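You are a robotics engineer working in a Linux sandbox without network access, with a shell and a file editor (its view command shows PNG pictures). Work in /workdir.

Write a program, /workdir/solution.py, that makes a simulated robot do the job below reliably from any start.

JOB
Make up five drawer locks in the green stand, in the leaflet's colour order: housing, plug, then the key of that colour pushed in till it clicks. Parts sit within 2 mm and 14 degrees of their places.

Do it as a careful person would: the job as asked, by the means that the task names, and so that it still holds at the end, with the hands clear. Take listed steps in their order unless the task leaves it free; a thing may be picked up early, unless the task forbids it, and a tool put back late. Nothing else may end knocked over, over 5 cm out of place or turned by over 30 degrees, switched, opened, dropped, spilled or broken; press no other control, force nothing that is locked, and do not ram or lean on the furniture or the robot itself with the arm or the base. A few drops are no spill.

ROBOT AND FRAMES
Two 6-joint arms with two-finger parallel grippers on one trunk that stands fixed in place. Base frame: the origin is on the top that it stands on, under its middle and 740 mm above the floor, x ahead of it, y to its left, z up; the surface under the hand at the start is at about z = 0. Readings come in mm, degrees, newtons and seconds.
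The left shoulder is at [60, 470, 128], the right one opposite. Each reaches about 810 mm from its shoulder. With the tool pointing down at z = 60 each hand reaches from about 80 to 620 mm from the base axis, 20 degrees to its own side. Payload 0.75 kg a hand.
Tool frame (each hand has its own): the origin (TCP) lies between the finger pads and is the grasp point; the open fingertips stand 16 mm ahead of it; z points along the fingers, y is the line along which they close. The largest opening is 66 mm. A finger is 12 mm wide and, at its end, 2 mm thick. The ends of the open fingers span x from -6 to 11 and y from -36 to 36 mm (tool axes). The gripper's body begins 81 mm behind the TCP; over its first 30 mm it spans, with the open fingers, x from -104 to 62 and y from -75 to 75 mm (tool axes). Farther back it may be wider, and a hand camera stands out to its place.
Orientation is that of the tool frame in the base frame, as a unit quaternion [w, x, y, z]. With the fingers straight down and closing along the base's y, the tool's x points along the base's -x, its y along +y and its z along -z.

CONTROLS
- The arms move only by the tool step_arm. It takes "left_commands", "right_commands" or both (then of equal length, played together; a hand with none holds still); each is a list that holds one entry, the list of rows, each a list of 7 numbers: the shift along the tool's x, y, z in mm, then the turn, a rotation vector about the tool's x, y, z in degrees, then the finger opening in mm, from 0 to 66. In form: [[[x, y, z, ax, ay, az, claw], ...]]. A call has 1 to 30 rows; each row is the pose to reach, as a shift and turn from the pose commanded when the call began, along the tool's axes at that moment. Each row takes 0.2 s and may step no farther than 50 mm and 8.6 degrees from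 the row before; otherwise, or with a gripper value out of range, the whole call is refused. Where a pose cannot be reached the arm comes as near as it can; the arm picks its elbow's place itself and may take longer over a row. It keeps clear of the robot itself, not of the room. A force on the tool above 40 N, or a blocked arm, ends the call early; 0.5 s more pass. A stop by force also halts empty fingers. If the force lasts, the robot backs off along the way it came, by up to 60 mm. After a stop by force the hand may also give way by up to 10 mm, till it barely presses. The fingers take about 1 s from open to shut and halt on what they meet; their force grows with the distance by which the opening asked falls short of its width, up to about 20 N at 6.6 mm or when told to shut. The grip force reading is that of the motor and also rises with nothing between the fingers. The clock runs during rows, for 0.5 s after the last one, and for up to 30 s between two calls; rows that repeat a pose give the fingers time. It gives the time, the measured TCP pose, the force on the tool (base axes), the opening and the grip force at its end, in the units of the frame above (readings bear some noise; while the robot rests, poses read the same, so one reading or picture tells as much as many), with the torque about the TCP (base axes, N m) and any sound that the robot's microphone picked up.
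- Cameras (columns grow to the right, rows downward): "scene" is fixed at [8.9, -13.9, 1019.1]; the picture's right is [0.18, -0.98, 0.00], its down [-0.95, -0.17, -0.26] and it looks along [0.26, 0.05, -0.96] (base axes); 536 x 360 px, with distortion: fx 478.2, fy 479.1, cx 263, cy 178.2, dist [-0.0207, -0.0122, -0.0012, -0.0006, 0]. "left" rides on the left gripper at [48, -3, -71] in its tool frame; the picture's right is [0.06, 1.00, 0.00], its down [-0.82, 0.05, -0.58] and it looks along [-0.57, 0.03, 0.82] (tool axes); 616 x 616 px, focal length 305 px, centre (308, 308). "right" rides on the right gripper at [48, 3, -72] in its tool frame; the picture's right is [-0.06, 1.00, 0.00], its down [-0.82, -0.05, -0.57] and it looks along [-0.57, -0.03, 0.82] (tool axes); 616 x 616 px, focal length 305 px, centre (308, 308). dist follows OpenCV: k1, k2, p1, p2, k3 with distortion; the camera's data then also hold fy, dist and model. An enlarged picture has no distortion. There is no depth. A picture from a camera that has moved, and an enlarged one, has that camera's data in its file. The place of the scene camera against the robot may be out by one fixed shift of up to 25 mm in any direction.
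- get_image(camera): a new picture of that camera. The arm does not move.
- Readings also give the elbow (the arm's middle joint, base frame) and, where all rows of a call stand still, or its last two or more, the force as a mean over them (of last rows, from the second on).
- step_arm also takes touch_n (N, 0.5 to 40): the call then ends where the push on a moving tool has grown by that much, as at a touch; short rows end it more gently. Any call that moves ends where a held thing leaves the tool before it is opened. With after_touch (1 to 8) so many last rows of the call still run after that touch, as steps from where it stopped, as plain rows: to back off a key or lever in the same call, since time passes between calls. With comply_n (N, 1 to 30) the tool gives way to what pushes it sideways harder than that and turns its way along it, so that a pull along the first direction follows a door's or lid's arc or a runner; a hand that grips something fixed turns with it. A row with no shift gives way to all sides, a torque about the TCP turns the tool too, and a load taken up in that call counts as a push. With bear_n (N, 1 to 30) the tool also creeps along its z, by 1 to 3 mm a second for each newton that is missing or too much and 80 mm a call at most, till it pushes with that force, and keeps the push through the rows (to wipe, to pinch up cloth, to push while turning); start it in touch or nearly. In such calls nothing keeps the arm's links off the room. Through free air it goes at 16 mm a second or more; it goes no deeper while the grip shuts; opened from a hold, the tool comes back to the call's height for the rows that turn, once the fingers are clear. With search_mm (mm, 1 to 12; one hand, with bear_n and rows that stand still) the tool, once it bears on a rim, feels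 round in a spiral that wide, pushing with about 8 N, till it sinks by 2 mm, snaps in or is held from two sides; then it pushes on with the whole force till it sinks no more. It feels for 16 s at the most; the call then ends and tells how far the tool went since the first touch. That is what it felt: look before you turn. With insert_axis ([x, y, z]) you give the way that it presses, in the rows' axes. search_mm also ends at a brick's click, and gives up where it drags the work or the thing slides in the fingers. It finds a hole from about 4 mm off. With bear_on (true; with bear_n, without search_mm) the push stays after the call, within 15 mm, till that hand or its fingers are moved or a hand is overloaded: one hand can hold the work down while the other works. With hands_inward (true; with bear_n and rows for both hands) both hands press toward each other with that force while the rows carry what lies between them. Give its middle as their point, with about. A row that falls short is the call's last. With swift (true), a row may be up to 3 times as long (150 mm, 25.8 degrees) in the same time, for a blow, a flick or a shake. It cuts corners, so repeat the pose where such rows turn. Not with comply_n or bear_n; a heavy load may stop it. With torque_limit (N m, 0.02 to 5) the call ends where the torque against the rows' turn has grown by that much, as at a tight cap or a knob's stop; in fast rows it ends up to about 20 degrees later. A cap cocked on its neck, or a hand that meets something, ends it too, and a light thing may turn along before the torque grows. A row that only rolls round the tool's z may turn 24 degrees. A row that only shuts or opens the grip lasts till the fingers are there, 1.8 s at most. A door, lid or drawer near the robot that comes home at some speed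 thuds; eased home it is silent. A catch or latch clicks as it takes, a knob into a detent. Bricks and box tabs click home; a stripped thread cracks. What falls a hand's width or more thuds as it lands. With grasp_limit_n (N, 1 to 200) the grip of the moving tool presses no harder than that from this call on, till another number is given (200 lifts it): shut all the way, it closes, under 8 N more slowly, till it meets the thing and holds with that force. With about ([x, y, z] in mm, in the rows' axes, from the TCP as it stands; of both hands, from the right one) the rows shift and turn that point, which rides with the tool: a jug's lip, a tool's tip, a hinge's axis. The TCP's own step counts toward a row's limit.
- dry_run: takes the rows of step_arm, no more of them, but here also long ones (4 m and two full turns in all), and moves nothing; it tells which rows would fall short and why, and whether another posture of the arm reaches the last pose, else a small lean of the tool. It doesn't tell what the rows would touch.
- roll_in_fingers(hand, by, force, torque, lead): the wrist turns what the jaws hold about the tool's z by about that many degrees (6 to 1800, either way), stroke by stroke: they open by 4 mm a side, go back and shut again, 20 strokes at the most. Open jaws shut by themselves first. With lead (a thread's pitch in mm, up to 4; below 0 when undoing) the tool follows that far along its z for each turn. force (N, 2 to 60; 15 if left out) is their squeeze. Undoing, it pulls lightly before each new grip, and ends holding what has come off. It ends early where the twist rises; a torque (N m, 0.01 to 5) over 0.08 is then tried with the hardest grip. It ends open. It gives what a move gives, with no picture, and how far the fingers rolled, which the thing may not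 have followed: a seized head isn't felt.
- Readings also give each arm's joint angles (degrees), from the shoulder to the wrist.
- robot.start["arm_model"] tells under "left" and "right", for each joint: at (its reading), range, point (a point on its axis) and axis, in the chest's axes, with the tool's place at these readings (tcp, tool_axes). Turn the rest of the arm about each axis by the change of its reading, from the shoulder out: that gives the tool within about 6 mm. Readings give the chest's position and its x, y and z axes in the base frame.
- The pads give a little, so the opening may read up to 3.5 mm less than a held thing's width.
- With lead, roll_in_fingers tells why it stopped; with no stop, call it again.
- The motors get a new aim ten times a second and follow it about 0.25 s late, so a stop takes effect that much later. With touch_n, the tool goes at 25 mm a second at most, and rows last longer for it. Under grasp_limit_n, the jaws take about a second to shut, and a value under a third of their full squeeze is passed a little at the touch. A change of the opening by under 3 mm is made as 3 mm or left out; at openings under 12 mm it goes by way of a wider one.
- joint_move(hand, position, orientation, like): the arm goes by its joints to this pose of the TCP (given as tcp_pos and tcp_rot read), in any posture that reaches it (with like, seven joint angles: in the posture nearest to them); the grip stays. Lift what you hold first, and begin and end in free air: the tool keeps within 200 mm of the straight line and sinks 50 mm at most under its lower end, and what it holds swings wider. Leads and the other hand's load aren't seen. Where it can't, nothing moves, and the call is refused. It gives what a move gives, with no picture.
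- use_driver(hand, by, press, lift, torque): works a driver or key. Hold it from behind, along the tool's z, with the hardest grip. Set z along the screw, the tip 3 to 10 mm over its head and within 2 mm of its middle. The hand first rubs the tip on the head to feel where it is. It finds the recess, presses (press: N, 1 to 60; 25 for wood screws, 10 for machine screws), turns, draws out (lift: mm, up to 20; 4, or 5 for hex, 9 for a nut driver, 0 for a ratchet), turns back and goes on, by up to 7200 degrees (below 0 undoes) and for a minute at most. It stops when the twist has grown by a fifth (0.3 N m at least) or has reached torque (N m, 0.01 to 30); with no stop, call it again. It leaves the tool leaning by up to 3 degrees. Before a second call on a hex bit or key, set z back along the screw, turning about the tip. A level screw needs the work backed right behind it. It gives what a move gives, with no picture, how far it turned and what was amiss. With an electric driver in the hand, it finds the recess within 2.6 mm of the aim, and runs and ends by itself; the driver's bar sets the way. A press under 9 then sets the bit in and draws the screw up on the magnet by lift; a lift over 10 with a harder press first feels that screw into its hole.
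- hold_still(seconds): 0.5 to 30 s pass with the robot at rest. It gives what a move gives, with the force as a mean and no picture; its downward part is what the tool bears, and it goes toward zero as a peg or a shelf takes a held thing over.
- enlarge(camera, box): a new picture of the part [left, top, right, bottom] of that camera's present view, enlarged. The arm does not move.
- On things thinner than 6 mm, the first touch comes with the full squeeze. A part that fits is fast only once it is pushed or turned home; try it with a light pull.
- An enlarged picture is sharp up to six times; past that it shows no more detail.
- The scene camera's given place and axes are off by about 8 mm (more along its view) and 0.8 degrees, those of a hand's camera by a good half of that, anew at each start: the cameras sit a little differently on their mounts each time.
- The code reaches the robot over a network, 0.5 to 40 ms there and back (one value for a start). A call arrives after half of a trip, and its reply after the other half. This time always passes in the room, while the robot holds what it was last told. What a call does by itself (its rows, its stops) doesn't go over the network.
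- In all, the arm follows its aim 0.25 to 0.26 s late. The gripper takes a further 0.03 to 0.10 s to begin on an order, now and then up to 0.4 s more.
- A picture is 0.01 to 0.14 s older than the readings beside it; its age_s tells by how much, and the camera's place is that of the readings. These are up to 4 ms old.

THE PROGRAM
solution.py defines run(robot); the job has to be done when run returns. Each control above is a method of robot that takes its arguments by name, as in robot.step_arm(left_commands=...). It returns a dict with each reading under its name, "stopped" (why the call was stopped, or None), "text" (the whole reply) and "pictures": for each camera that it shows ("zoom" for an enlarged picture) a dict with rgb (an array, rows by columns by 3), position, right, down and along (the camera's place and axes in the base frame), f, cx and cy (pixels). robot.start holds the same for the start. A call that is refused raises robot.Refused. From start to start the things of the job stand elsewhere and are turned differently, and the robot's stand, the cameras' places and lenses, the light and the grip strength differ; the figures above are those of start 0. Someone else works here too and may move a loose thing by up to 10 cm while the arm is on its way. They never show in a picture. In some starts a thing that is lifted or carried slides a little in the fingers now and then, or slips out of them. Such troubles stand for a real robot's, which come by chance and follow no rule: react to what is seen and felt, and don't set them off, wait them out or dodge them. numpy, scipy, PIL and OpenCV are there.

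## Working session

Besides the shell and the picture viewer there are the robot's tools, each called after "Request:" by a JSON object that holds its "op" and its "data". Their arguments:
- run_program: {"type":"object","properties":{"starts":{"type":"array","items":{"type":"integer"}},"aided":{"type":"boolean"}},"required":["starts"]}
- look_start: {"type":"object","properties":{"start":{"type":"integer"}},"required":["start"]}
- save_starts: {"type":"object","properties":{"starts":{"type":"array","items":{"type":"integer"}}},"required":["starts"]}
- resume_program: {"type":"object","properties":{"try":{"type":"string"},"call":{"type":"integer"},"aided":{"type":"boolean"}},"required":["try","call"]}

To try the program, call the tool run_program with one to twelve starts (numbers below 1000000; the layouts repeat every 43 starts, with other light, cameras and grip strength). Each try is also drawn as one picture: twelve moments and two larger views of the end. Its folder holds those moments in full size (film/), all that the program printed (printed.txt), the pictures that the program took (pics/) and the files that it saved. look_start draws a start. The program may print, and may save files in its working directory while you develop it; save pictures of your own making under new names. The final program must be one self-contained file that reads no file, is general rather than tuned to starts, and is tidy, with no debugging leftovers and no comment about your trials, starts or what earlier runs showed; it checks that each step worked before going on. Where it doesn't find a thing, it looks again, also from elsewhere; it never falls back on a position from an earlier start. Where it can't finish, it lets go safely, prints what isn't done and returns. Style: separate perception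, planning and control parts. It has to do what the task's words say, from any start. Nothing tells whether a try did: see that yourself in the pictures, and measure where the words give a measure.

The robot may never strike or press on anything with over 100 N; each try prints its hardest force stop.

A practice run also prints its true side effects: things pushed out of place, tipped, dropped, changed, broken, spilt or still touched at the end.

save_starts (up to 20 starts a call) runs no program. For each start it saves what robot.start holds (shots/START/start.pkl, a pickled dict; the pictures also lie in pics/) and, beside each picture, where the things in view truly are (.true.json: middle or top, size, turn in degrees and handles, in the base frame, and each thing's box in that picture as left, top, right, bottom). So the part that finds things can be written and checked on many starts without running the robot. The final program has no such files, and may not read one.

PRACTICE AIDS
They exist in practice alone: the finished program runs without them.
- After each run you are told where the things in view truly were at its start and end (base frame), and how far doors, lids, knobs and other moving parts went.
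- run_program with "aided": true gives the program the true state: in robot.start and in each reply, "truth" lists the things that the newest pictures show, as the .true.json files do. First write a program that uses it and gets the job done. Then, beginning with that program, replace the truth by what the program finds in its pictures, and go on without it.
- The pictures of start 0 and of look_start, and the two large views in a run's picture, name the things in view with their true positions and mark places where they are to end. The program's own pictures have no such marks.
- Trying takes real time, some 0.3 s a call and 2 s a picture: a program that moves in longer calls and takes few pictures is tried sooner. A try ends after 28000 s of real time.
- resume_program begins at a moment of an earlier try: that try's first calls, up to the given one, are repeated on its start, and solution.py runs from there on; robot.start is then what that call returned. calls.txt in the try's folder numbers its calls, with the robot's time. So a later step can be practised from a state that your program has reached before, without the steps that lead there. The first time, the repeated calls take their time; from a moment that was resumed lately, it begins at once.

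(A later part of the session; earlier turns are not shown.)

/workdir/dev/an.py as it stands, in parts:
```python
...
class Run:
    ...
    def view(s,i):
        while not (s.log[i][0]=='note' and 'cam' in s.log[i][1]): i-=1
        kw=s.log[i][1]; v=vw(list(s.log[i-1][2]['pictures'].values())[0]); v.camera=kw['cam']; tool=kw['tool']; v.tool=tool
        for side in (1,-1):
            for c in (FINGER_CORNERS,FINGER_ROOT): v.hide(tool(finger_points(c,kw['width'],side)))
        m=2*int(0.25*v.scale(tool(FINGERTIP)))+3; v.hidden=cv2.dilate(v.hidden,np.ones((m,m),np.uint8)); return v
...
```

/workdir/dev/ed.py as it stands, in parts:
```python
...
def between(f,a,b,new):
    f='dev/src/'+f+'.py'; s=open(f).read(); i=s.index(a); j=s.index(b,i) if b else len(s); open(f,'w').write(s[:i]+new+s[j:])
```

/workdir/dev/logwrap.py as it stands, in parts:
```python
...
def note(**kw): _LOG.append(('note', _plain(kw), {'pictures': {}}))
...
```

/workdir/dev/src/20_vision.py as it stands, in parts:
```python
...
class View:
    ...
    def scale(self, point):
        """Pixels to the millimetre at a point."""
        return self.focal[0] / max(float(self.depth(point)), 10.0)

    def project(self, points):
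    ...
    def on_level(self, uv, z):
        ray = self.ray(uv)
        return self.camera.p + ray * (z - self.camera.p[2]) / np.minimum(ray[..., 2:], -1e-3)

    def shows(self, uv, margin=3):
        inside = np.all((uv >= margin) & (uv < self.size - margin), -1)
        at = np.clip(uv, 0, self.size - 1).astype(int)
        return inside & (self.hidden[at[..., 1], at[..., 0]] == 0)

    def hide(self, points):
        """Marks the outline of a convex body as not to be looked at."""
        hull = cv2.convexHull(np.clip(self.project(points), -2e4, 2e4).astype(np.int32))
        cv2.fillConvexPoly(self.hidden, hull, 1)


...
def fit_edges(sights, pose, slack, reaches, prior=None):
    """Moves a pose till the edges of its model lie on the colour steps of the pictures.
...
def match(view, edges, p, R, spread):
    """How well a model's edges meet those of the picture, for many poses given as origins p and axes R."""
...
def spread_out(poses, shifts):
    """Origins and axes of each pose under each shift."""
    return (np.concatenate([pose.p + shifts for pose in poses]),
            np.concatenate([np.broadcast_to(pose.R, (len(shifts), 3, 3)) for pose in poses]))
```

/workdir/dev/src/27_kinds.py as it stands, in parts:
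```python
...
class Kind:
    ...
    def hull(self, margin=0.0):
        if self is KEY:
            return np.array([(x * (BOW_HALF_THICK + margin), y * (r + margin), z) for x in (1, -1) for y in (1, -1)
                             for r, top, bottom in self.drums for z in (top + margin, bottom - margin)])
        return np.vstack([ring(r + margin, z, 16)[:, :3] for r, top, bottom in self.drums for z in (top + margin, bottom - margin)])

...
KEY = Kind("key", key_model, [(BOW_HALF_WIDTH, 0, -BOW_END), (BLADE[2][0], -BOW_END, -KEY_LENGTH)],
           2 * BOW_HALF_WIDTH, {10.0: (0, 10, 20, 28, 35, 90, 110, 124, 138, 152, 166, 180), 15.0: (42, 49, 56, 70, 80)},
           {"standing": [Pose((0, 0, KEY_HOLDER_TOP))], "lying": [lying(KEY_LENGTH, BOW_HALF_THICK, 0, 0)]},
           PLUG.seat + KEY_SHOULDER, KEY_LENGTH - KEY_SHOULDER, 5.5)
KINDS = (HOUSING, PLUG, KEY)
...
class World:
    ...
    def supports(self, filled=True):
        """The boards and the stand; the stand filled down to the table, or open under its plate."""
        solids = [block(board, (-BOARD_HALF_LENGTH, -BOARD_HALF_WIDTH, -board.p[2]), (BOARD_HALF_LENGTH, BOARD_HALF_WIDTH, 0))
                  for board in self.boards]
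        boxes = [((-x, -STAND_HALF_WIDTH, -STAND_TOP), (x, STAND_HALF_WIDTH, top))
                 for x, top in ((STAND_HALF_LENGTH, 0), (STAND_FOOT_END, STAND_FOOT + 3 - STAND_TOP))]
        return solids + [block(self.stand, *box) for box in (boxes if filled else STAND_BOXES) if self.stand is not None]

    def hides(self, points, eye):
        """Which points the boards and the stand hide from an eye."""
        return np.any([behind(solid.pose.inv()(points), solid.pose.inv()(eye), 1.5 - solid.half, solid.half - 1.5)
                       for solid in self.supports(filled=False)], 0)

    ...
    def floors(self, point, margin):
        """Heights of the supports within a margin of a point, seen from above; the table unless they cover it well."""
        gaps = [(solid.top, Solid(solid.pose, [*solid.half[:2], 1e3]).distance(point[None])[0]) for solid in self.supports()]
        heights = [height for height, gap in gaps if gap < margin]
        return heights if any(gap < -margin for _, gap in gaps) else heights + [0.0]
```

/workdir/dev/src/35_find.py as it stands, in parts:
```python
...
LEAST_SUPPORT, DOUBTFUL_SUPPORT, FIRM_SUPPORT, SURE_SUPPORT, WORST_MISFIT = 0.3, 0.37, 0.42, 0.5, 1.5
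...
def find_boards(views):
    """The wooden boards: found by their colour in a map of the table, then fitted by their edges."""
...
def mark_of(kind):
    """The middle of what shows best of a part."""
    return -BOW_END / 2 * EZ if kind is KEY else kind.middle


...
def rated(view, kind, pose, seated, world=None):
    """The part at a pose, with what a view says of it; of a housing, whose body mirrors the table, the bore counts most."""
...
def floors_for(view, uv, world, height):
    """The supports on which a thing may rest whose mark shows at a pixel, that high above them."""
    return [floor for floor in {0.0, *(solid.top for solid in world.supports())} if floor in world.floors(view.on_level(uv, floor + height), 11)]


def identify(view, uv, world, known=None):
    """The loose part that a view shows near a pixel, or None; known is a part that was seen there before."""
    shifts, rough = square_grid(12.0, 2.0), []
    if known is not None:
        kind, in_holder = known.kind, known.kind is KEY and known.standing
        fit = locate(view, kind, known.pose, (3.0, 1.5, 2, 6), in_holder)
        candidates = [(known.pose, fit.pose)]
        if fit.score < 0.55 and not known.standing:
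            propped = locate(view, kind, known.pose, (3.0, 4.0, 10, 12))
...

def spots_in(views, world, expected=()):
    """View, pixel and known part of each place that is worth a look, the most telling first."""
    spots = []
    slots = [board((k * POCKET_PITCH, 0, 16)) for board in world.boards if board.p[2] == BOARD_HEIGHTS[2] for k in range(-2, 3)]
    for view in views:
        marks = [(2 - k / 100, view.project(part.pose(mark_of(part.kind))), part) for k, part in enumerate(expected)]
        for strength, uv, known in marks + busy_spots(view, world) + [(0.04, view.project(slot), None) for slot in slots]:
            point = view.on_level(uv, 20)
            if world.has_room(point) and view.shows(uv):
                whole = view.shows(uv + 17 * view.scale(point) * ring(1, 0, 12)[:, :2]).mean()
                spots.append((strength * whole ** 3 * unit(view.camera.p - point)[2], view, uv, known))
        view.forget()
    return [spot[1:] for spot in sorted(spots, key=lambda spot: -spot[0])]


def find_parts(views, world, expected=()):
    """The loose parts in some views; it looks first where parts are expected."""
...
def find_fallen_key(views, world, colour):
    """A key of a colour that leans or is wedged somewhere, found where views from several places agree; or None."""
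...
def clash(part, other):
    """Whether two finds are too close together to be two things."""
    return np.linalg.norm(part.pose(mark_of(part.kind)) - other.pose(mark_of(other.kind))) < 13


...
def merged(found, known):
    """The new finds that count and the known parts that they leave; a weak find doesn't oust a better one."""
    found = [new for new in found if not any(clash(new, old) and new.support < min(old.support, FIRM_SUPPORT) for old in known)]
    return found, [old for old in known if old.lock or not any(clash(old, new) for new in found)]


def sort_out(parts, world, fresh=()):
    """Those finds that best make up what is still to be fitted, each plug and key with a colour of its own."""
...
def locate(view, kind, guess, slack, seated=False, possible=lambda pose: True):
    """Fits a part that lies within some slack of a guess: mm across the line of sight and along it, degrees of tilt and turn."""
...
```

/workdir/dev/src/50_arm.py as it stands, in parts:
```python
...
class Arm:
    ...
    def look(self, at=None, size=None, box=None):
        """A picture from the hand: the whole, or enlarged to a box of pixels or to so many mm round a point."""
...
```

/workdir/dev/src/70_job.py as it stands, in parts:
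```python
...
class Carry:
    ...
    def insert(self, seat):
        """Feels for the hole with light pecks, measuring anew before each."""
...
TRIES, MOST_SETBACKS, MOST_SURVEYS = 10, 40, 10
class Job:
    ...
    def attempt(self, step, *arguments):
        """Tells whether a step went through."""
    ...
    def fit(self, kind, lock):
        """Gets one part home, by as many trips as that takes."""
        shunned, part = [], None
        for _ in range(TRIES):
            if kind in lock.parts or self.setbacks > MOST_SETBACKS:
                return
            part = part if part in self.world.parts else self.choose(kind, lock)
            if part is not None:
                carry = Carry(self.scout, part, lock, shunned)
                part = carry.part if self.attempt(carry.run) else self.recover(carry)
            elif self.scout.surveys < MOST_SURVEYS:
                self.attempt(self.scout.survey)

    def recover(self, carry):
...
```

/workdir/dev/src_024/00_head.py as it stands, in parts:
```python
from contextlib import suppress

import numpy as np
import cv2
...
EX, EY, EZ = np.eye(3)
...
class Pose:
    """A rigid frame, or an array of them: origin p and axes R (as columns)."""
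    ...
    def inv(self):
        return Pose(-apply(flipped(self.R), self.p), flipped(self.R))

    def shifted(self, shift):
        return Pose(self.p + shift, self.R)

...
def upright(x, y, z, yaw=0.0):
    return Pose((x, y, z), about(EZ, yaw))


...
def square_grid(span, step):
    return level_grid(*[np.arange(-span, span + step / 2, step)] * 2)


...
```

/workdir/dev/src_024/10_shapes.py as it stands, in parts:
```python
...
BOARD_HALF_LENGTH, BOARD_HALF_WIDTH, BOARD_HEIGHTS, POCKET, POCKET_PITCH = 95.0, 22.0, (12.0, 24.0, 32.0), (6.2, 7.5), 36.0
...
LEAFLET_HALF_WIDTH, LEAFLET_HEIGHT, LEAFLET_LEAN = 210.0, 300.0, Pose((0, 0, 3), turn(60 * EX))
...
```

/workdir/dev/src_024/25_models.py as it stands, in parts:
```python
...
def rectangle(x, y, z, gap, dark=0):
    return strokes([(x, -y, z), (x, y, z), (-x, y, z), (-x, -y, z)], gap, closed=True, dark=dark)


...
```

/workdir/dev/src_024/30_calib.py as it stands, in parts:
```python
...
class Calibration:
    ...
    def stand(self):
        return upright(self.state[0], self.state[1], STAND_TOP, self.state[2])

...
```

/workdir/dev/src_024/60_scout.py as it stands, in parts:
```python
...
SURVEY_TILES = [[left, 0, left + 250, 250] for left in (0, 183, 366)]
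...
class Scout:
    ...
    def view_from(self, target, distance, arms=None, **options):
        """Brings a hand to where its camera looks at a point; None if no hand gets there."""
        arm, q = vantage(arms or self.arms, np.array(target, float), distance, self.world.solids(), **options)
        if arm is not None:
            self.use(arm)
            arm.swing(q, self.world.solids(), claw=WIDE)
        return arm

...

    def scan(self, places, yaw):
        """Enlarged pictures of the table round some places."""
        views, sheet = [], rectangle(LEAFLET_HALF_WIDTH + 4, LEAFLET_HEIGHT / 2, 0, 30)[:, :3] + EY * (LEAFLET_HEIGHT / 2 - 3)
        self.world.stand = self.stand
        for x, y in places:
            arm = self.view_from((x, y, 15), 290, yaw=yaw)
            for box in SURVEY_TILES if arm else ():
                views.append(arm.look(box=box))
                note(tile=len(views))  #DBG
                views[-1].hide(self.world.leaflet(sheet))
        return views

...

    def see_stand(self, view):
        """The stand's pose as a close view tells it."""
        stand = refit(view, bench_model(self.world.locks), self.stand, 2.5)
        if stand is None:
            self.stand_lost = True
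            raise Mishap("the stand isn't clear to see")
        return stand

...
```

```bash
cd /workdir; python3 - <<'EOF'
import sys; sys.path.insert(0,'dev'); from ed import *
between('35_find','def identify(','def spots_in(','''class Guess:
    """Rough poses of a part. Its mark is so high over what it rests on; or over the table, if it is upheld by more than a floor."""

    def __init__(self, kind, poses, height, evidence=np.inf, in_holder=False, upheld=False):
        self.kind, self.poses, self.height, self.evidence = kind, poses, height, evidence
        self.in_holder, self.upheld = in_holder, upheld or in_holder


def old_guesses(view, known):
    """Guesses for a part that was seen before: as it was then, or with one end propped up."""
    kind, mark, in_holder = known.kind, mark_of(known.kind), known.kind is KEY and known.standing
    fit = locate(view, kind, known.pose, (3.0, 1.5, 2, 6), in_holder)
    if kind is KEY and abs(known.pose.R[2, 0]) < 0.97:
        return [Guess(kind, [fit.pose], known.pose(mark)[2], in_holder=in_holder, upheld=True)]
    pairs = [(fit.pose, known.pose)]
    if fit.score < 0.55 and not known.standing:
        propped = locate(view, kind, known.pose, (3.0, 4.0, 10, 12))
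        pairs += [(propped.pose, propped.pose)] * (propped.evidence > 1.3 * fit.evidence)
    return [Guess(kind, [pose], resting(mark)[2] - resting(kind.hull())[:, 2].min()) for pose, resting in pairs]


def new_guesses(view, uv, world, kind, rest):
    """Guesses for a part that shows near a pixel and rests in the way named."""
    poses, in_holder, shifts = kind.rests[rest], kind is KEY and rest == "standing", square_grid(12.0, 2.0)
    mark, coarse = poses[0](mark_of(kind)), kind.model(2.0, seated=in_holder)
    if in_holder and BOARD_HEIGHTS[2] not in world.floors(view.on_level(uv, mark[2]), 11):
        return
    for floor in [0.0] if in_holder else floors_for(view, uv, world, mark[2]):
        centre, found = view.on_level(uv, floor + mark[2]), []
        for yaw in np.arange(0, 360 if rest == "lying" else 180, 15.0):
            pose = upright(*centre[:2], floor, yaw) * Pose(-mark * [1, 1, 0]) * poses[0]
            edges = coarse(pose.inv()(view.camera.p))
            scores = match(view, edges, *spread_out([pose], shifts), 1.5 * view.scale(centre))
            found.append((scores.max() * len(edges), pose.shifted(shifts[scores.argmax()])))
        for _, start in sorted(found, key=lambda pair: -pair[0])[:3 if rest == "lying" else 2]:
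            fit = fit_edges([(view, coarse)], start, [3, 3, 1, 2, 2, 8], [2.5, 1.7, 1.2])
            yield Guess(kind, [fit.pose * poses[0].inv() * pose for pose in poses], mark[2], fit.evidence, in_holder)


def identify(view, uv, world, known=None):
    """The loose part that a view shows near a pixel, or None; known is a part that was seen there before."""
    guesses, options = old_guesses(view, known) if known else [], []
    guesses += [guess for kind in KINDS for rest in kind.rests for guess in new_guesses(view, uv, world, kind, rest)]
    for guess in sorted(guesses, key=lambda guess: -guess.evidence)[:8]:
        kind, model = guess.kind, guess.kind.model(seated=guess.in_holder)
        fit = max((fit_edges([(view, model)], pose, [2, 2, 1.5, 2, 2, 5], [1.5, 1.2, 1, 0.8, 0.6]) for pose in guess.poses),
                  key=lambda fit: fit.evidence)
        part = rated(view, kind, fit.pose, guess.in_holder, world if kind is KEY and np.isinf(guess.evidence) else None)
        mark = fit.pose(mark_of(kind))
        floors = [0.0] if guess.upheld else floors_for(view, view.project(mark), world, guess.height)
        if floors and part.support > LEAST_SUPPORT and min(part.misfits.values()) < WORST_MISFIT:
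            height = guess.height + min(floors, key=lambda floor: abs(floor + guess.height - mark[2]))
            part.pose = fit.pose.shifted(view.on_level(view.project(mark), height) - mark)
            note(dz=mark[2] - height, kind=kind.name, support=part.support)  #DBG
            options.append((fit.evidence * part.support, part))
    return max(options, key=lambda option: option[0], default=(0, None))[1]


''')
sub('35_find','''    return [floor for floor in {0.0, *(solid.top for solid in world.supports())} if floor in world.floors(view.on_level(uv, floor + height), 11)]''',
'''    marks = {floor: view.on_level(uv, floor + height) for floor in {0.0, *(solid.top for solid in world.supports())}}
    return [floor for floor, mark in marks.items() if floor in world.floors(mark, 11) and not world.hides(mark[None] + 4 * EZ, view.camera.p)[0]]''')
sub('27_kinds','''the table unless they cover it well."""''','''the table unless a board covers it well."""''')
sub('27_kinds','for _, gap in gaps) else','for _, gap in gaps[:len(self.boards)]) else')
between('60_scout','    def scan(self','    def see_stand(','''    def scan(self, places, **options):
        """Enlarged pictures of the table round some places."""
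        views, sheet = [], rectangle(LEAFLET_HALF_WIDTH + 4, LEAFLET_HEIGHT / 2, 0, 30)[:, :3] + EY * (LEAFLET_HEIGHT / 2 - 3)
        self.world.stand = self.stand
        for x, y in places:
            arm = self.view_from((x, y, 15), 290, **options)
            for box in SURVEY_TILES if arm else ():
                views.append(arm.look(box=box))
                note(tile=len(views))  #DBG
                views[-1].hide(self.world.leaflet(sheet))
        return views

    def take_stock(self, views):
        """Brings the loose parts up to date from some views; one that they should show and don't is doubted."""
        world = self.world
        found, unseen = merged(find_parts(views, world, [part for part in world.parts if not part.lock]), world.parts)
        for part in unseen:
            if not part.lock and any(view.shows(view.project(part.middle), 50) for view in views):
                part.support = min(part.support, DOUBTFUL_SUPPORT)
        world.parts = sort_out(found + unseen, world)
        for lock in world.locks:
            keys = [part for part in world.parts if part.kind is KEY and part.colour == lock.colour]
            if KEY not in lock.parts and not any(key.standing or key.lock or key.support > SURE_SUPPORT for key in keys):
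                fallen = find_fallen_key(views, world, lock.colour)
                if fallen:
                    world.parts = sort_out([part for part in world.parts if part not in keys and not clash(part, fallen)] + [fallen], world)
        note(surveyed=[(p.kind.name, p.colour, p.pose, p.support, 100) for p in world.parts], boards=world.boards, stand=world.stand)  #DBG

    def survey(self):
        """Looks over the whole table for the boards and the loose parts, each time from other places."""
        shift, yaw = [((0, 0), 0), ((60, 90), 25), ((-50, -90), -25)][self.surveys % 3]
        self.surveys += 1
        columns = (370, 30, -310) if self.arms[0] in self.busy else (-310, 30, 370)
        views = self.scan([(x + shift[0], y + shift[1]) for k, y in enumerate(columns) for x in (135, 285, 435)[::(-1) ** k]], yaw=yaw)
        boards = find_boards(views)
        self.world.boards = boards + [old for old in self.world.boards if not any(new.p[2] == old.p[2] for new in boards)]
        self.take_stock(views)

    def look_under(self):
        """Looks aslant from both sides for parts under the stand and behind it."""
        ends = self.stand(np.outer([-90, 0, 90], EX))[:, :2]
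        self.take_stock(self.scan(ends, side=(0.65, 0, -1)) + self.scan(ends[::-1], side=(-0.65, 0, -1)))

    def look_round(self, point):
        """Looks for the loose parts within a hand's length of a point."""
        self.take_stock(self.scan([(point[0] + 52 * k, point[1] + 40 * (-1) ** k) for k in range(-2, 3)]))

''')
sub('70_job','''            elif self.scout.surveys < MOST_SURVEYS:
                self.attempt(self.scout.survey)
''','''            elif self.scout.surveys < MOST_SURVEYS:
                self.attempt(next(searches))
''')
sub('70_job','''        shunned, part = [], None
''','''        shunned, part, searches = [], None, cycle((self.scout.survey, self.scout.look_under))
''')
sub('00_head','from contextlib import suppress\n','from contextlib import suppress\nfrom itertools import cycle\n')
EOF
export OMP_NUM_THREADS=1 OPENBLAS_NUM_THREADS=1; cat dev/t28.py; python3 dev/t28.py 024_start24 024_start27 023_start2 2>&1 | cut -c1-250
```

```text
from an import *
for d in sys.argv[1:]:
    R=Run(d); W,V,F=R.survey(); t=time.time(); W.boards=find_boards(V); P=sort_out(find_parts(V,W),W)
    g,o=compare([(p,Fit(p.pose,p.support,0)) for p in P],R.truth()); print(d,'%.0fs'%(time.time()-t),g.replace('/-0','').replace('/0',''),*['\n   '+x for x in o])
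024_start24 22s h_53 p56 p57 p63 h64 h69 p70 h72 p74 h74 k76 k76 k76 k76 k80 maxd 7.8 
   MISS drawer lock housing [310.0, 326.0, 11.0] t85 
   MISS drawer lock housing [310.0, 326.0, 38.0] t85 
   MISS drawer lock housing [310.0, 327.0, 60.0] t85 
   MISS drawer lock housing [252.0, -163.0, 68.0] t8 
   MISS drawer lock housing [216.0, -201.0, 41.0] t1 
   MISS drawer lock housing [218.0, -198.0, 16.0] t0 
   MISS drawer lock housing [219.0, -195.0, 62.0] t1 
   MISS drawer lock housing [314.0, 20.0, 70.0] t1 
   MISS drawer lock housing [316.0, 20.0, 66.0] t1 
   MISS drawer lock housing [315.0, 20.0, 62.0] t1 
   MISS drawer lock housing [315.0, 18.0, 56.0] t1 
   MISS drawer lock housing [316.0, 18.0, 71.0] t10 
   MISS drawer lock housing [316.0, 20.0, 58.0] t1 
   MISS drawer lock housing [315.0, 21.0, 55.0] t4 
   MISS drawer lock housing [317.0, 22.0, 77.0] t4 
   MISS drawer lock housing [316.0, 19.0, 78.0] t3 
   MISS drawer lock housing [316.0, 21.0, 61.0] t1 
   MISS drawer lock housing [316.0, 21.0, 59.0] t1 
   MISS drawer lock housing [315.0, 21.0, 70.0] t1 
   MISS drawer lock housing [316.0, 22.0, 73.0] t1 
   MISS drawer lock housing [314.0, 21.0, 61.0] t2 
   MISS drawer lock housing [315.0, 20.0, 52.0] t2 
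   MISS drawer lock housing [315.0, 20.0, 35.0] t0 
   MISS drawer lock housing [232.0, 137.0, 36.0] t1 
   MISS drawer lock housing [234.0, 136.0, 57.0] t1 
   MISS drawer lock housing [316.0, -30.0, 75.0] t1 
   MISS drawer lock housing [315.0, -31.0, 65.0] t1 
   MISS drawer lock housing [315.0, -31.0, 57.0] t1 
   MISS drawer lock housing [315.0, -30.0, 50.0] t1 
   MISS drawer lock housing [315.0, -30.0, 42.0] t1 
   MISS drawer lock housing [315.0, -30.0, 35.0] t0 
   MISS drawer lock housing [196.0, 32.0, 31.0] t1 
   MISS drawer lock housing [197.0, 33.0, 54.0] t1 
   MISS drawer lock housing [314.0, -81.0, 77.0] t1 
   MISS drawer lock housing [314.0, -81.0, 63.0] t1 
   MISS drawer lock housing [316.0, -79.0, 63.0] t1 
   MISS drawer lock housing [315.0, -80.0, 57.0] t1 
   MISS drawer lock housing [315.0, -80.0, 51.0] t1 
   MISS drawer lock housing [315.0, -80.0, 43.0] t1 
   MISS drawer lock housing [315.0, -80.0, 35.0] t0 
   MISS drawer lock housing [261.0, -9.0, 35.0] t1 
   MISS drawer lock housing [261.0, -8.0, 57.0] t1 
   MISS drawer lock housing [316.0, -131.0, 77.0] t1 
   MISS drawer lock housing [315.0, -129.0, 78.0] t1 
   MISS drawer lock housing [315.0, -128.0, 74.0] t1 
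   MISS drawer lock housing [317.0, -129.0, 71.0] t1 
   MISS drawer lock housing [315.0, -130.0, 66.0] t1 
   MISS drawer lock housing [315.0, -130.0, 58.0] t0 
   MISS drawer lock housing [315.0, -130.0, 52.0] t1 
   MISS drawer lock housing [315.0, -130.0, 43.0] t1 
   MISS drawer lock housing [315.0, -130.0, 35.0] t0 
   MISS drawer lock housing [418.0, -130.0, 35.0] t0 
   MISS drawer lock housing [419.0, -130.0, 57.0] t1 
   MISS drawer lock housing [317.0, -180.0, 79.0] t1 
   MISS drawer lock housing [315.0, -181.0, 79.0] t1 
   MISS drawer lock housing [314.0, -180.0, 76.0] t1 
   MISS drawer lock housing [315.0, -179.0, 71.0] t2 
   MISS drawer lock housing [315.0, -179.0, 67.0] t2 
   MISS drawer lock housing [316.0, -180.0, 63.0] t2 
   MISS drawer lock housing [315.0, -181.0, 60.0] t2 
   MISS drawer lock housing [315.0, -180.0, 57.0] t2 
   MISS drawer lock housing [315.0, -180.0, 51.0] t2 
   MISS drawer lock housing [315.0, -180.0, 40.0] t2 
   MISS drawer lock housing [315.0, -180.0, 35.0] t0 
   MISS green-capped plug [269.0, -133.0, 43.0] t0 
   MISS green-capped plug [270.0, -134.0, 65.0] t0 
   MISS green-capped plug [319.0, 20.0, 84.0] t0 
   MISS green-capped plug [315.0, 20.0, 79.0] t0 
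   MISS green-capped plug [316.0, 20.0, 75.0] t1 
   MISS green-capped plug [317.0, 21.0, 72.0] t1 
   MISS green-capped plug [316.0, 20.0, 68.0] t0 
   MISS green-capped plug [315.0, 20.0, 65.0] t0 
   MISS green-capped plug [315.0, 20.0, 56.0] t1 
   MISS green-capped plug [316.0, 20.0, 54.0] t1 
   MISS green-capped plug [316.0, 20.0, 51.0] t1 
   MISS green-capped plug [316.0, 20.0, 41.0] t1 
   MISS green-capped plug [316.0, 20.0, 34.0] t0 
   MISS blue-capped plug [428.0, 103.0, 41.0] t4 
   MISS blue-capped plug [427.0, 104.0, 64.0] t4 
   MISS blue-capped plug [315.0, -31.0, 86.0] t1 
   MISS blue-capped plug [315.0, -30.0, 83.0] t1 
   MISS blue-capped plug [313.0, -29.0, 68.0] t1 
   MISS blue-capped plug [315.0, -30.0, 57.0] t1 
   MISS blue-capped plug [314.0, -30.0, 51.0] t2 
   MISS blue-capped plug [314.0, -30.0, 42.0] t2 
   MISS blue-capped plug [315.0, -30.0, 34.0] t0 
   MISS white-capped plug [320.0, 100.0, 42.0] t1 
   MISS white-capped plug [319.0, 100.0, 63.0] t1 
   MISS white-capped plug [312.0, -83.0, 85.0] t0 
   MISS white-capped plug [317.0, -80.0, 79.0] t0 
   MISS white-capped plug [314.0, -79.0, 75.0] t1 
   MISS white-capped plug [316.0, -80.0, 73.0] t0 
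   MISS white-capped plug [315.0, -80.0, 67.0] t0 
   MISS white-capped plug [314.0, -79.0, 59.0] t1 
   MISS white-capped plug [315.0, -79.0, 51.0] t1 
   MISS white-capped plug [315.0, -79.0, 43.0] t1 
   MISS white-capped plug [315.0, -80.0, 34.0] t0 
   MISS red-capped plug [442.0, -37.0, 33.0] t5 
   MISS red-capped plug [441.0, -38.0, 54.0] t5 
   MISS red-capped plug [318.0, -129.0, 90.0] t1 
   MISS red-capped plug [315.0, -131.0, 90.0] t1 
   MISS red-capped plug [313.0, -130.0, 81.0] t1 
   MISS red-capped plug [315.0, -132.0, 71.0] t1 
   MISS red-capped plug [314.0, -131.0, 65.0] t1 
   MISS red-capped plug [313.0, -131.0, 59.0] t2 
   MISS red-capped plug [314.0, -131.0, 52.0] t2 
   MISS red-capped plug [314.0, -130.0, 42.0] t2 
   MISS red-capped plug [315.0, -130.0, 34.0] t0 
   MISS yellow-capped plug [402.0, 314.0, 42.0] t1 
   MISS yellow-capped plug [402.0, 314.0, 63.0] t1 
   MISS yellow-capped plug [185.0, 53.0, 44.0] t1 
   MISS yellow-capped plug [189.0, 48.0, 23.0] t1 
   MISS yellow-capped plug [189.0, 47.0, 19.0] t1 
   MISS yellow-capped plug [191.0, 46.0, 40.0] t4 
   MISS yellow-capped plug [190.0, 45.0, 63.0] t3 
   MISS yellow-capped plug [313.0, -179.0, 88.0] t1 
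   MISS yellow-capped plug [315.0, -179.0, 83.0] t0 
   MISS yellow-capped plug [315.0, -178.0, 74.0] t0 
   MISS yellow-capped plug [316.0, -180.0, 69.0] t1 
   MISS yellow-capped plug [314.0, -180.0, 64.0] t1 
   MISS yellow-capped plug [316.0, -178.0, 59.0] t0 
   MISS yellow-capped plug [314.0, -180.0, 55.0] t1 
   MISS yellow-capped plug [315.0, -180.0, 52.0] t1 
   MISS yellow-capped plug [315.0, -180.0, 41.0] t1 
   MISS yellow-capped plug [315.0, -180.0, 34.0] t0 
   MISS red key [389.0, -210.0, 31.0] t0 
   MISS green key [387.0, -247.0, 55.0] t3 
   MISS green key [388.0, -247.0, 76.0] t2 
   MISS green key [314.0, 17.0, 96.0] t0 
   MISS green key [316.0, 22.0, 97.0] t1 
   MISS green key [318.0, 20.0, 99.0] t1 
   MISS green key [316.0, 19.0, 91.0] t1 
   MISS green key [315.0, 20.0, 85.0] t0 
   MISS green key [318.0, 21.0, 85.0] t1 
   MISS green-capped plug [315.0, 20.0, 34.0] t0 
   MISS green key [316.0, 19.0, 78.0] t1 
   MISS green key [315.0, 20.0, 75.0] t0 
   MISS green key [317.0, 21.0, 77.0] t1 
   MISS green key [317.0, 21.0, 75.0] t1 
   MISS green key [315.0, 21.0, 74.0] t0 
   MISS green key [316.0, 19.0, 73.0] t1 
   MISS green key [315.0, 19.0, 67.0] t1 
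   MISS green key [315.0, 19.0, 59.0] t1 
   MISS green key [315.0, 20.0, 51.0] t1 
   MISS blue key [380.0, -354.0, 31.0] t1 
   MISS blue key [380.0, -353.0, 57.0] t1 
   MISS blue key [379.0, -354.0, 80.0] t1 
   MISS blue key [316.0, -31.0, 93.0] t0 
   MISS blue key [316.0, -29.0, 89.0] t0 
   MISS blue key [316.0, -30.0, 84.0] t0 
   MISS blue key [315.0, -31.0, 83.0] t0 
   MISS blue key [315.0, -31.0, 86.0] t4 
   MISS blue key [314.0, -33.0, 95.0] t4 
   MISS blue key [316.0, -31.0, 75.0] t1 
   MISS blue key [315.0, -31.0, 72.0] t1 
   MISS blue key [315.0, -30.0, 68.0] t0 
   MISS blue key [314.0, -30.0, 59.0] t0 
   MISS blue key [315.0, -30.0, 52.0] t0 
   MISS white key [384.0, -282.0, 57.0] t1 
   MISS white key [382.0, -283.0, 80.0] t1 
   MISS white key [314.0, -79.0, 96.0] t1 
   MISS white key [317.0, -80.0, 96.0] t1 
   MISS white key [317.0, -80.0, 86.0] t0 
   MISS white key [315.0, -80.0, 85.0] t1 
   MISS white key [317.0, -82.0, 81.0] t1 
   MISS white key [316.0, -81.0, 74.0] t1 
   MISS white key [316.0, -80.0, 65.0] t1 
   MISS white key [316.0, -80.0, 59.0] t1 
   MISS white key [316.0, -80.0, 51.0] t1 
   MISS white-capped plug [316.0, -80.0, 34.0] t0 
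   MISS red key [389.0, -210.0, 54.0] t0 
   MISS red key [475.0, -131.0, 3.0] t90 
   MISS yellow key [382.0, -318.0, 58.0] t2 
   MISS yellow key [382.0, -317.0, 81.0] t2 
   MISS yellow key [315.0, -180.0, 98.0] t0 
   MISS yellow key [317.0, -179.0, 98.0] t1 
   MISS yellow key [316.0, -180.0, 87.0] t1 
   MISS yellow key [316.0, -180.0, 83.0] t1 
   MISS yellow key [317.0, -181.0, 80.0] t1 
   MISS yellow key [315.0, -180.0, 74.0] t1 
   MISS yellow-capped plug [315.0, -181.0, 34.0] t0 
   MISS yellow key [316.0, -181.0, 73.0] t1 
   MISS yellow-capped plug [316.0, -180.0, 34.0] t0 
   MISS yellow key [316.0, -181.0, 67.0] t1 
   MISS yellow key [316.0, -181.0, 55.0] t1 
   MISS yellow key [316.0, -181.0, 51.0] t1
024_start27 20s h50 p56 h57 p60 k60 h61 h61 k65 p68 p69 p75 k76 k80 k81 h82 maxd 8.0 
   MISS drawer lock housing [218.0, 427.0, 38.0] t0 
   MISS drawer lock housing [218.0, 427.0, 60.0] t0 
   MISS drawer lock housing [285.0, 233.0, 111.0] t14 
   MISS drawer lock housing [267.0, 69.0, 78.0] t1 
   MISS drawer lock housing [264.0, 70.0, 73.0] t1 
   MISS drawer lock housing [265.0, 70.0, 65.0] t1 
   MISS drawer lock housing [264.0, 71.0, 59.0] t1 
   MISS drawer lock housing [265.0, 70.0, 52.0] t1 
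   MISS drawer lock housing [265.0, 70.0, 40.0] t1 
   MISS drawer lock housing [265.0, 70.0, 35.0] t0 
   MISS drawer lock housing [408.0, 353.0, 35.0] t1 
   MISS drawer lock housing [408.0, 353.0, 57.0] t1 
   MISS drawer lock housing [265.0, 19.0, 73.0] t1 
   MISS drawer lock housing [268.0, 20.0, 70.0] t1 
   MISS drawer lock housing [266.0, 20.0, 66.0] t1 
   MISS drawer lock housing [265.0, 20.0, 59.0] t1 
   MISS drawer lock housing [265.0, 20.0, 50.0] t1 
   MISS drawer lock housing [265.0, 20.0, 43.0] t1 
   MISS drawer lock housing [265.0, 20.0, 35.0] t0 
   MISS drawer lock housing [179.0, 239.0, 38.0] t0 
   MISS drawer lock housing [179.0, 239.0, 61.0] t0 
   MISS drawer lock housing [266.0, -30.0, 72.0] t1 
   MISS drawer lock housing [265.0, -30.0, 63.0] t1 
   MISS drawer lock housing [265.0, -30.0, 58.0] t1 
   MISS drawer lock housing [265.0, -30.0, 50.0] t1 
   MISS drawer lock housing [265.0, -30.0, 41.0] t1 
   MISS drawer lock housing [265.0, -30.0, 35.0] t0 
   MISS drawer lock housing [175.0, -18.0, 35.0] t0 
   MISS drawer lock housing [175.0, -18.0, 58.0] t0 
   MISS drawer lock housing [264.0, -80.0, 78.0] t0 
   MISS drawer lock housing [264.0, -79.0, 67.0] t1 
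   MISS drawer lock housing [266.0, -80.0, 54.0] t2 
   MISS drawer lock housing [265.0, -79.0, 49.0] t2 
   MISS drawer lock housing [265.0, -80.0, 42.0] t2 
   MISS drawer lock housing [265.0, -80.0, 35.0] t0 
   MISS drawer lock housing [218.0, -96.0, 38.0] t0 
   MISS drawer lock housing [217.0, -96.0, 60.0] t0 
   MISS drawer lock housing [266.0, -130.0, 76.0] t1 
   MISS drawer lock housing [265.0, -131.0, 65.0] t1 
   MISS drawer lock housing [264.0, -129.0, 59.0] t1 
   MISS drawer lock housing [265.0, -130.0, 52.0] t2 
   MISS drawer lock housing [265.0, -130.0, 42.0] t2 
   MISS drawer lock housing [265.0, -130.0, 35.0] t0 
   MISS green-capped plug [209.0, 131.0, 42.0] t1 
   MISS green-capped plug [209.0, 131.0, 64.0] t1 
   MISS green-capped plug [265.0, 70.0, 84.0] t0 
   MISS green-capped plug [265.0, 69.0, 72.0] t0 
   MISS green-capped plug [263.0, 68.0, 69.0] t0 
   MISS green-capped plug [266.0, 70.0, 67.0] t1 
   MISS green-capped plug [265.0, 70.0, 59.0] t0 
   MISS green-capped plug [265.0, 70.0, 52.0] t0 
   MISS green-capped plug [265.0, 70.0, 43.0] t0 
   MISS green-capped plug [265.0, 70.0, 34.0] t0 
   MISS blue-capped plug [140.0, 169.0, 43.0] t1 
   MISS blue-capped plug [140.0, 168.0, 65.0] t1 
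   MISS blue-capped plug [263.0, 20.0, 82.0] t0 
   MISS blue-capped plug [264.0, 20.0, 74.0] t0 
   MISS blue-capped plug [265.0, 20.0, 67.0] t0 
   MISS blue-capped plug [264.0, 20.0, 58.0] t1 
   MISS blue-capped plug [265.0, 19.0, 49.0] t1 
   MISS blue-capped plug [265.0, 19.0, 41.0] t0 
   MISS blue-capped plug [265.0, 20.0, 34.0] t0 
   MISS white-capped plug [389.0, 299.0, 42.0] t1 
   MISS white-capped plug [388.0, 300.0, 64.0] t1 
   MISS white-capped plug [262.0, -30.0, 81.0] t1 
   MISS white-capped plug [268.0, -30.0, 82.0] t1 
   MISS white-capped plug [265.0, -30.0, 70.0] t1 
   MISS white-capped plug [265.0, -31.0, 66.0] t1 
   MISS white-capped plug [265.0, -31.0, 59.0] t1 
   MISS white-capped plug [265.0, -31.0, 52.0] t1 
   MISS white-capped plug [265.0, -30.0, 39.0] t1 
   MISS white-capped plug [265.0, -30.0, 34.0] t0 
   MISS red-capped plug [174.0, 304.0, 42.0] t0 
   MISS red-capped plug [175.0, 305.0, 64.0] t0 
   MISS red-capped plug [263.0, -80.0, 77.0] t1 
   MISS red-capped plug [265.0, -80.0, 69.0] t1 
   MISS red-capped plug [265.0, -80.0, 68.0] t1 
   MISS red-capped plug [265.0, -79.0, 58.0] t1 
   MISS red-capped plug [265.0, -80.0, 49.0] t1 
   MISS red-capped plug [265.0, -80.0, 41.0] t1 
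   MISS red-capped plug [265.0, -80.0, 34.0] t0 
   MISS yellow-capped plug [251.0, 113.0, 53.0] t3 
   MISS yellow-capped plug [253.0, 113.0, 72.0] t3 
   MISS yellow-capped plug [114.0, -91.0, 48.0] t1 
   MISS yellow-capped plug [111.0, -90.0, 23.0] t0 
   MISS yellow-capped plug [111.0, -90.0, 19.0] t0 
   MISS yellow-capped plug [112.0, -91.0, 42.0] t2 
   MISS yellow-capped plug [112.0, -91.0, 64.0] t2 
   MISS yellow-capped plug [262.0, -130.0, 84.0] t0 
   MISS yellow-capped plug [262.0, -132.0, 74.0] t1 
   MISS yellow-capped plug [262.0, -132.0, 68.0] t1 
   MISS yellow-capped plug [264.0, -131.0, 58.0] t1 
   MISS yellow-capped plug [264.0, -130.0, 52.0] t1 
   MISS yellow-capped plug [264.0, -131.0, 41.0] t1 
   MISS yellow-capped plug [265.0, -130.0, 34.0] t0 
   MISS green key [212.0, -283.0, 31.0] t0 
   MISS green key [214.0, -283.0, 57.0] t1 
   MISS red key [205.0, -248.0, 31.0] t0 
   MISS yellow key [229.0, -354.0, 31.0] t0 
   MISS green key [213.0, -284.0, 80.0] t1 
   MISS green key [264.0, 72.0, 91.0] t0 
   MISS green key [266.0, 69.0, 82.0] t2 
   MISS green key [266.0, 69.0, 72.0] t2 
   MISS green key [266.0, 69.0, 64.0] t2 
   MISS green key [266.0, 70.0, 57.0] t2 
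   MISS green key [266.0, 70.0, 52.0] t2 
   MISS blue key [236.0, -389.0, 56.0] t1 
   MISS blue key [236.0, -388.0, 77.0] t1 
   MISS blue key [264.0, 20.0, 91.0] t0 
   MISS blue key [267.0, 20.0, 96.0] t0 
   MISS blue key [265.0, 21.0, 90.0] t1 
   MISS blue key [265.0, 20.0, 83.0] t1 
   MISS blue key [267.0, 21.0, 82.0] t0 
   MISS blue key [265.0, 20.0, 75.0] t1 
   MISS blue-capped plug [265.0, 21.0, 34.0] t0 
   MISS blue key [266.0, 21.0, 70.0] t1 
   MISS blue key [266.0, 21.0, 68.0] t1 
   MISS blue key [266.0, 21.0, 58.0] t1 
   MISS blue key [266.0, 21.0, 52.0] t1 
   MISS blue key [266.0, 20.0, 50.0] t1 
   MISS white key [222.0, -318.0, 58.0] t1 
   MISS white key [221.0, -318.0, 80.0] t1 
   MISS white key [264.0, -31.0, 93.0] t0 
   MISS white key [265.0, -29.0, 90.0] t3 
   MISS white key [266.0, -29.0, 83.0] t3 
   MISS white key [265.0, -29.0, 73.0] t3 
   MISS white key [265.0, -30.0, 64.0] t2 
   MISS white key [265.0, -31.0, 58.0] t2 
   MISS white key [265.0, -30.0, 50.0] t2 
   MISS red key [207.0, -248.0, 58.0] t0 
   MISS red key [207.0, -248.0, 80.0] t0 
   MISS red key [264.0, -81.0, 98.0] t1 
   MISS red key [267.0, -80.0, 89.0] t1 
   MISS red key [265.0, -81.0, 83.0] t1 
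   MISS red key [268.0, -79.0, 81.0] t1 
   MISS red key [266.0, -80.0, 75.0] t1 
   MISS red key [266.0, -80.0, 66.0] t1 
   MISS red key [266.0, -79.0, 58.0] t1 
   MISS red key [266.0, -79.0, 52.0] t1 
   MISS yellow key [230.0, -353.0, 55.0] t0 
   MISS yellow key [230.0, -353.0, 77.0] t0 
   MISS yellow key [263.0, -131.0, 94.0] t1 
   MISS yellow key [268.0, -130.0, 90.0] t0 
   MISS yellow key [265.0, -129.0, 86.0] t1 
   MISS yellow key [265.0, -129.0, 84.0] t1 
   MISS yellow key [266.0, -130.0, 75.0] t0 
   MISS yellow key [265.0, -130.0, 68.0] t0 
   MISS yellow key [266.0, -130.0, 56.0] t1 
   MISS yellow key [266.0, -130.0, 52.0] t1
023_start2 24s p_51 h59 p64 p65 p66 k67 h69 k70 h70 k71 h73 h73 k74 p74 k76 maxd 6.3 
   MISS drawer lock housing [212.0, -7.0, 12.0] t0 
   MISS yellow key [245.0, -286.0, 31.0] t0 
   MISS drawer lock housing [224.0, 308.0, 40.0] t1 
   MISS drawer lock housing [224.0, 308.0, 63.0] t1 
   MISS drawer lock housing [315.0, 21.0, 69.0] t1 
   MISS drawer lock housing [317.0, 20.0, 76.0] t1 
   MISS drawer lock housing [315.0, 21.0, 62.0] t1 
   MISS drawer lock housing [315.0, 20.0, 60.0] t1 
   MISS drawer lock housing [316.0, 21.0, 60.0] t2 
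   MISS drawer lock housing [315.0, 20.0, 59.0] t2 
   MISS drawer lock housing [316.0, 20.0, 55.0] t4 
   MISS drawer lock housing [317.0, 20.0, 66.0] t10 
   MISS drawer lock housing [315.0, 21.0, 56.0] t1 
   MISS drawer lock housing [315.0, 20.0, 50.0] t1 
   MISS drawer lock housing [315.0, 20.0, 41.0] t1 
   MISS drawer lock housing [315.0, 20.0, 35.0] t0 
   MISS drawer lock housing [250.0, 238.0, 53.0] t1 
   MISS drawer lock housing [250.0, 239.0, 75.0] t1 
   MISS drawer lock housing [322.0, 22.0, 87.0] t1 
   MISS drawer lock housing [314.0, -28.0, 77.0] t1 
   MISS drawer lock housing [314.0, -32.0, 59.0] t1 
   MISS drawer lock housing [315.0, -30.0, 52.0] t1 
   MISS drawer lock housing [315.0, -30.0, 43.0] t1 
   MISS drawer lock housing [315.0, -30.0, 35.0] t0 
   MISS drawer lock housing [208.0, 74.0, 32.0] t1 
   MISS drawer lock housing [208.0, 72.0, 53.0] t2 
   MISS drawer lock housing [315.0, -79.0, 82.0] t1 
   MISS drawer lock housing [314.0, -80.0, 62.0] t1 
   MISS drawer lock housing [315.0, -81.0, 59.0] t1 
   MISS drawer lock housing [316.0, -79.0, 59.0] t2 
   MISS drawer lock housing [315.0, -80.0, 52.0] t1 
   MISS drawer lock housing [315.0, -80.0, 42.0] t1 
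   MISS drawer lock housing [315.0, -80.0, 35.0] t0 
   MISS drawer lock housing [212.0, -10.0, 35.0] t1 
   MISS drawer lock housing [212.0, -10.0, 57.0] t1 
   MISS drawer lock housing [317.0, -130.0, 80.0] t0 
   MISS drawer lock housing [315.0, -130.0, 55.0] t11 
   MISS drawer lock housing [318.0, -130.0, 52.0] t70 
   MISS drawer lock housing [319.0, -131.0, 99.0] t68 
   MISS drawer lock housing [318.0, -132.0, 124.0] t68 
   MISS drawer lock housing [217.0, -25.0, 46.0] t68 
   MISS drawer lock housing [217.0, -25.0, 42.0] t68 
   MISS drawer lock housing [217.0, -25.0, 33.0] t68 
   MISS drawer lock housing [217.0, -25.0, 23.0] t68 
   MISS drawer lock housing [217.0, -25.0, 19.0] t68 
   MISS drawer lock housing [221.0, -25.0, 10.0] t85 
   MISS drawer lock housing [374.0, -30.0, 12.0] t0 
   MISS drawer lock housing [373.0, -31.0, 36.0] t0 
   MISS drawer lock housing [373.0, -31.0, 58.0] t0 
   MISS drawer lock housing [315.0, -130.0, 78.0] t1 
   MISS drawer lock housing [316.0, -130.0, 61.0] t1 
   MISS drawer lock housing [317.0, -129.0, 57.0] t1 
   MISS drawer lock housing [315.0, -130.0, 60.0] t0 
   MISS drawer lock housing [315.0, -130.0, 52.0] t0 
   MISS drawer lock housing [315.0, -130.0, 41.0] t0 
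   MISS drawer lock housing [315.0, -130.0, 35.0] t0 
   MISS drawer lock housing [220.0, -24.0, 33.0] t85 
   MISS drawer lock housing [220.0, -24.0, 57.0] t85 
   MISS drawer lock housing [148.0, -43.0, 70.0] t27 
   MISS drawer lock housing [127.0, -43.0, 40.0] t1 
   MISS drawer lock housing [128.0, -40.0, 19.0] t0 
   MISS drawer lock housing [128.0, -40.0, 36.0] t0 
   MISS drawer lock housing [128.0, -40.0, 58.0] t1 
   MISS drawer lock housing [314.0, -179.0, 76.0] t0 
   MISS drawer lock housing [315.0, -181.0, 56.0] t4 
   MISS drawer lock housing [315.0, -180.0, 50.0] t4 
   MISS drawer lock housing [315.0, -180.0, 42.0] t4 
   MISS drawer lock housing [315.0, -180.0, 35.0] t0 
   MISS green-capped plug [186.0, 124.0, 17.0] t2 
   MISS green-capped plug [186.0, 124.0, 42.0] t2 
   MISS green-capped plug [185.0, 124.0, 63.0] t2 
   MISS green-capped plug [316.0, 22.0, 82.0] t1 
   MISS green-capped plug [314.0, 18.0, 69.0] t1 
   MISS green-capped plug [313.0, 22.0, 67.0] t1 
   MISS green-capped plug [313.0, 20.0, 67.0] t1 
   MISS green-capped plug [316.0, 19.0, 64.0] t0 
   MISS green-capped plug [315.0, 20.0, 59.0] t0 
   MISS green-capped plug [315.0, 19.0, 49.0] t0 
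   MISS green-capped plug [315.0, 19.0, 42.0] t0 
   MISS green-capped plug [315.0, 20.0, 34.0] t0 
   MISS blue-capped plug [414.0, 39.0, 39.0] t1 
   MISS blue-capped plug [413.0, 40.0, 62.0] t1 
   MISS blue-capped plug [315.0, -31.0, 90.0] t0 
   MISS blue-capped plug [314.0, -30.0, 60.0] t1 
   MISS blue-capped plug [316.0, -29.0, 58.0] t1 
   MISS blue-capped plug [314.0, -30.0, 58.0] t1 
   MISS blue-capped plug [315.0, -30.0, 50.0] t1 
   MISS blue-capped plug [315.0, -30.0, 41.0] t1 
   MISS blue-capped plug [315.0, -30.0, 34.0] t0 
   MISS white-capped plug [472.0, 210.0, 40.0] t1 
   MISS white-capped plug [472.0, 210.0, 63.0] t1 
   MISS white-capped plug [316.0, -79.0, 82.0] t1 
   MISS white-capped plug [315.0, -80.0, 69.0] t1 
   MISS white-capped plug [314.0, -80.0, 66.0] t1 
   MISS white-capped plug [314.0, -79.0, 59.0] t1 
   MISS white-capped plug [315.0, -79.0, 51.0] t1 
   MISS white-capped plug [315.0, -80.0, 42.0] t2 
   MISS white-capped plug [315.0, -80.0, 34.0] t0 
   MISS red-capped plug [371.0, 12.0, 17.0] t3 
   MISS red-capped plug [371.0, 10.0, 38.0] t3 
   MISS red-capped plug [371.0, 10.0, 61.0] t3 
   MISS red-capped plug [328.0, -106.0, 84.0] t2 
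   MISS red-capped plug [315.0, -129.0, 86.0] t0 
   MISS red-capped plug [314.0, -130.0, 71.0] t0 
   MISS red-capped plug [315.0, -128.0, 68.0] t1 
   MISS red-capped plug [314.0, -130.0, 59.0] t1 
   MISS red-capped plug [315.0, -129.0, 50.0] t1 
   MISS red-capped plug [315.0, -129.0, 41.0] t1 
   MISS red-capped plug [315.0, -130.0, 34.0] t0 
   MISS yellow-capped plug [291.0, 115.0, 32.0] t87 
   MISS yellow-capped plug [291.0, 116.0, 55.0] t87 
   MISS yellow-capped plug [220.0, -25.0, 44.0] t1 
   MISS yellow-capped plug [220.0, -26.0, 16.0] t2 
   MISS yellow-capped plug [222.0, -28.0, 16.0] t7 
   MISS yellow-capped plug [239.0, -36.0, 7.0] t87 
   MISS yellow-capped plug [239.0, -37.0, 7.0] t87 
   MISS yellow-capped plug [239.0, -35.0, 28.0] t87 
   MISS yellow-capped plug [239.0, -35.0, 49.0] t87 
   MISS yellow-capped plug [156.0, 219.0, 41.0] t85 
   MISS yellow-capped plug [157.0, 224.0, 11.0] t87 
   MISS yellow-capped plug [158.0, 225.0, 24.0] t86 
   MISS yellow-capped plug [157.0, 225.0, 47.0] t86 
   MISS yellow-capped plug [103.0, -208.0, 51.0] t2 
   MISS yellow-capped plug [98.0, -205.0, 19.0] t0 
   MISS yellow-capped plug [97.0, -200.0, 19.0] t1 
   MISS yellow-capped plug [98.0, -201.0, 44.0] t1 
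   MISS yellow-capped plug [97.0, -201.0, 65.0] t1 
   MISS yellow-capped plug [315.0, -179.0, 82.0] t1 
   MISS yellow-capped plug [316.0, -179.0, 69.0] t0 
   MISS yellow-capped plug [313.0, -179.0, 68.0] t1 
   MISS yellow-capped plug [314.0, -180.0, 58.0] t1 
   MISS yellow-capped plug [315.0, -180.0, 52.0] t0 
   MISS yellow-capped plug [315.0, -180.0, 43.0] t0 
   MISS yellow-capped plug [315.0, -180.0, 34.0] t0 
   MISS green key [217.0, -219.0, 58.0] t1 
   MISS green key [217.0, -220.0, 81.0] t1 
   MISS green key [313.0, 20.0, 93.0] t0 
   MISS green key [317.0, 23.0, 89.0] t1 
   MISS green key [315.0, 19.0, 81.0] t1 
   MISS green key [316.0, 20.0, 81.0] t1 
   MISS green key [316.0, 21.0, 83.0] t1 
   MISS green key [316.0, 20.0, 74.0] t1 
   MISS green-capped plug [316.0, 20.0, 34.0] t0 
   MISS green key [316.0, 20.0, 65.0] t1 
   MISS green key [316.0, 20.0, 57.0] t1 
   MISS green key [316.0, 20.0, 51.0] t1 
   MISS green-capped plug [316.0, 20.0, 38.0] t1 
   MISS blue key [258.0, -319.0, 57.0] t1 
   MISS blue key [257.0, -320.0, 79.0] t1 
   MISS blue key [316.0, -29.0, 95.0] t0 
   MISS blue key [316.0, -29.0, 84.0] t2 
   MISS blue key [313.0, -33.0, 82.0] t2 
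   MISS blue key [316.0, -30.0, 74.0] t2 
   MISS blue key [316.0, -30.0, 66.0] t1 
   MISS blue key [316.0, -29.0, 54.0] t1 
   MISS blue key [316.0, -29.0, 52.0] t1 
   MISS blue-capped plug [316.0, -30.0, 34.0] t0 
   MISS white key [233.0, -251.0, 60.0] t0 
   MISS red key [204.0, -185.0, 31.0] t0 
   MISS white key [232.0, -252.0, 83.0] t0 
   MISS white key [313.0, -80.0, 96.0] t1 
   MISS white key [315.0, -80.0, 85.0] t2 
   MISS white key [315.0, -80.0, 84.0] t2 
   MISS white key [316.0, -79.0, 82.0] t2 
   MISS white key [316.0, -79.0, 73.0] t2 
   MISS white key [316.0, -79.0, 68.0] t2 
   MISS white key [316.0, -79.0, 56.0] t2 
   MISS white key [316.0, -79.0, 52.0] t2 
   MISS red key [205.0, -184.0, 58.0] t3 
   MISS red key [205.0, -184.0, 80.0] t3 
   MISS red key [315.0, -130.0, 97.0] t1 
   MISS red key [315.0, -128.0, 88.0] t2 
   MISS red key [316.0, -130.0, 86.0] t2 
   MISS red key [315.0, -130.0, 84.0] t2 
   MISS red key [316.0, -130.0, 76.0] t2 
   MISS red key [315.0, -130.0, 74.0] t2 
   MISS red key [315.0, -130.0, 67.0] t2 
   MISS red key [315.0, -130.0, 57.0] t2 
   MISS red key [315.0, -130.0, 51.0] t2 
   MISS yellow key [246.0, -284.0, 57.0] t1 
   MISS yellow key [244.0, -285.0, 79.0] t1 
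   MISS yellow key [315.0, -181.0, 97.0] t0 
   MISS yellow key [316.0, -178.0, 87.0] t1 
   MISS yellow key [315.0, -179.0, 86.0] t1 
   MISS yellow key [315.0, -181.0, 85.0] t1 
   MISS yellow key [315.0, -181.0, 82.0] t1 
   MISS yellow key [315.0, -180.0, 79.0] t1 
   MISS yellow key [315.0, -179.0, 75.0] t1 
   MISS yellow key [314.0, -180.0, 67.0] t1 
   MISS yellow key [314.0, -180.0, 56.0] t1 
   MISS yellow key [315.0, -180.0, 51.0] t1
```

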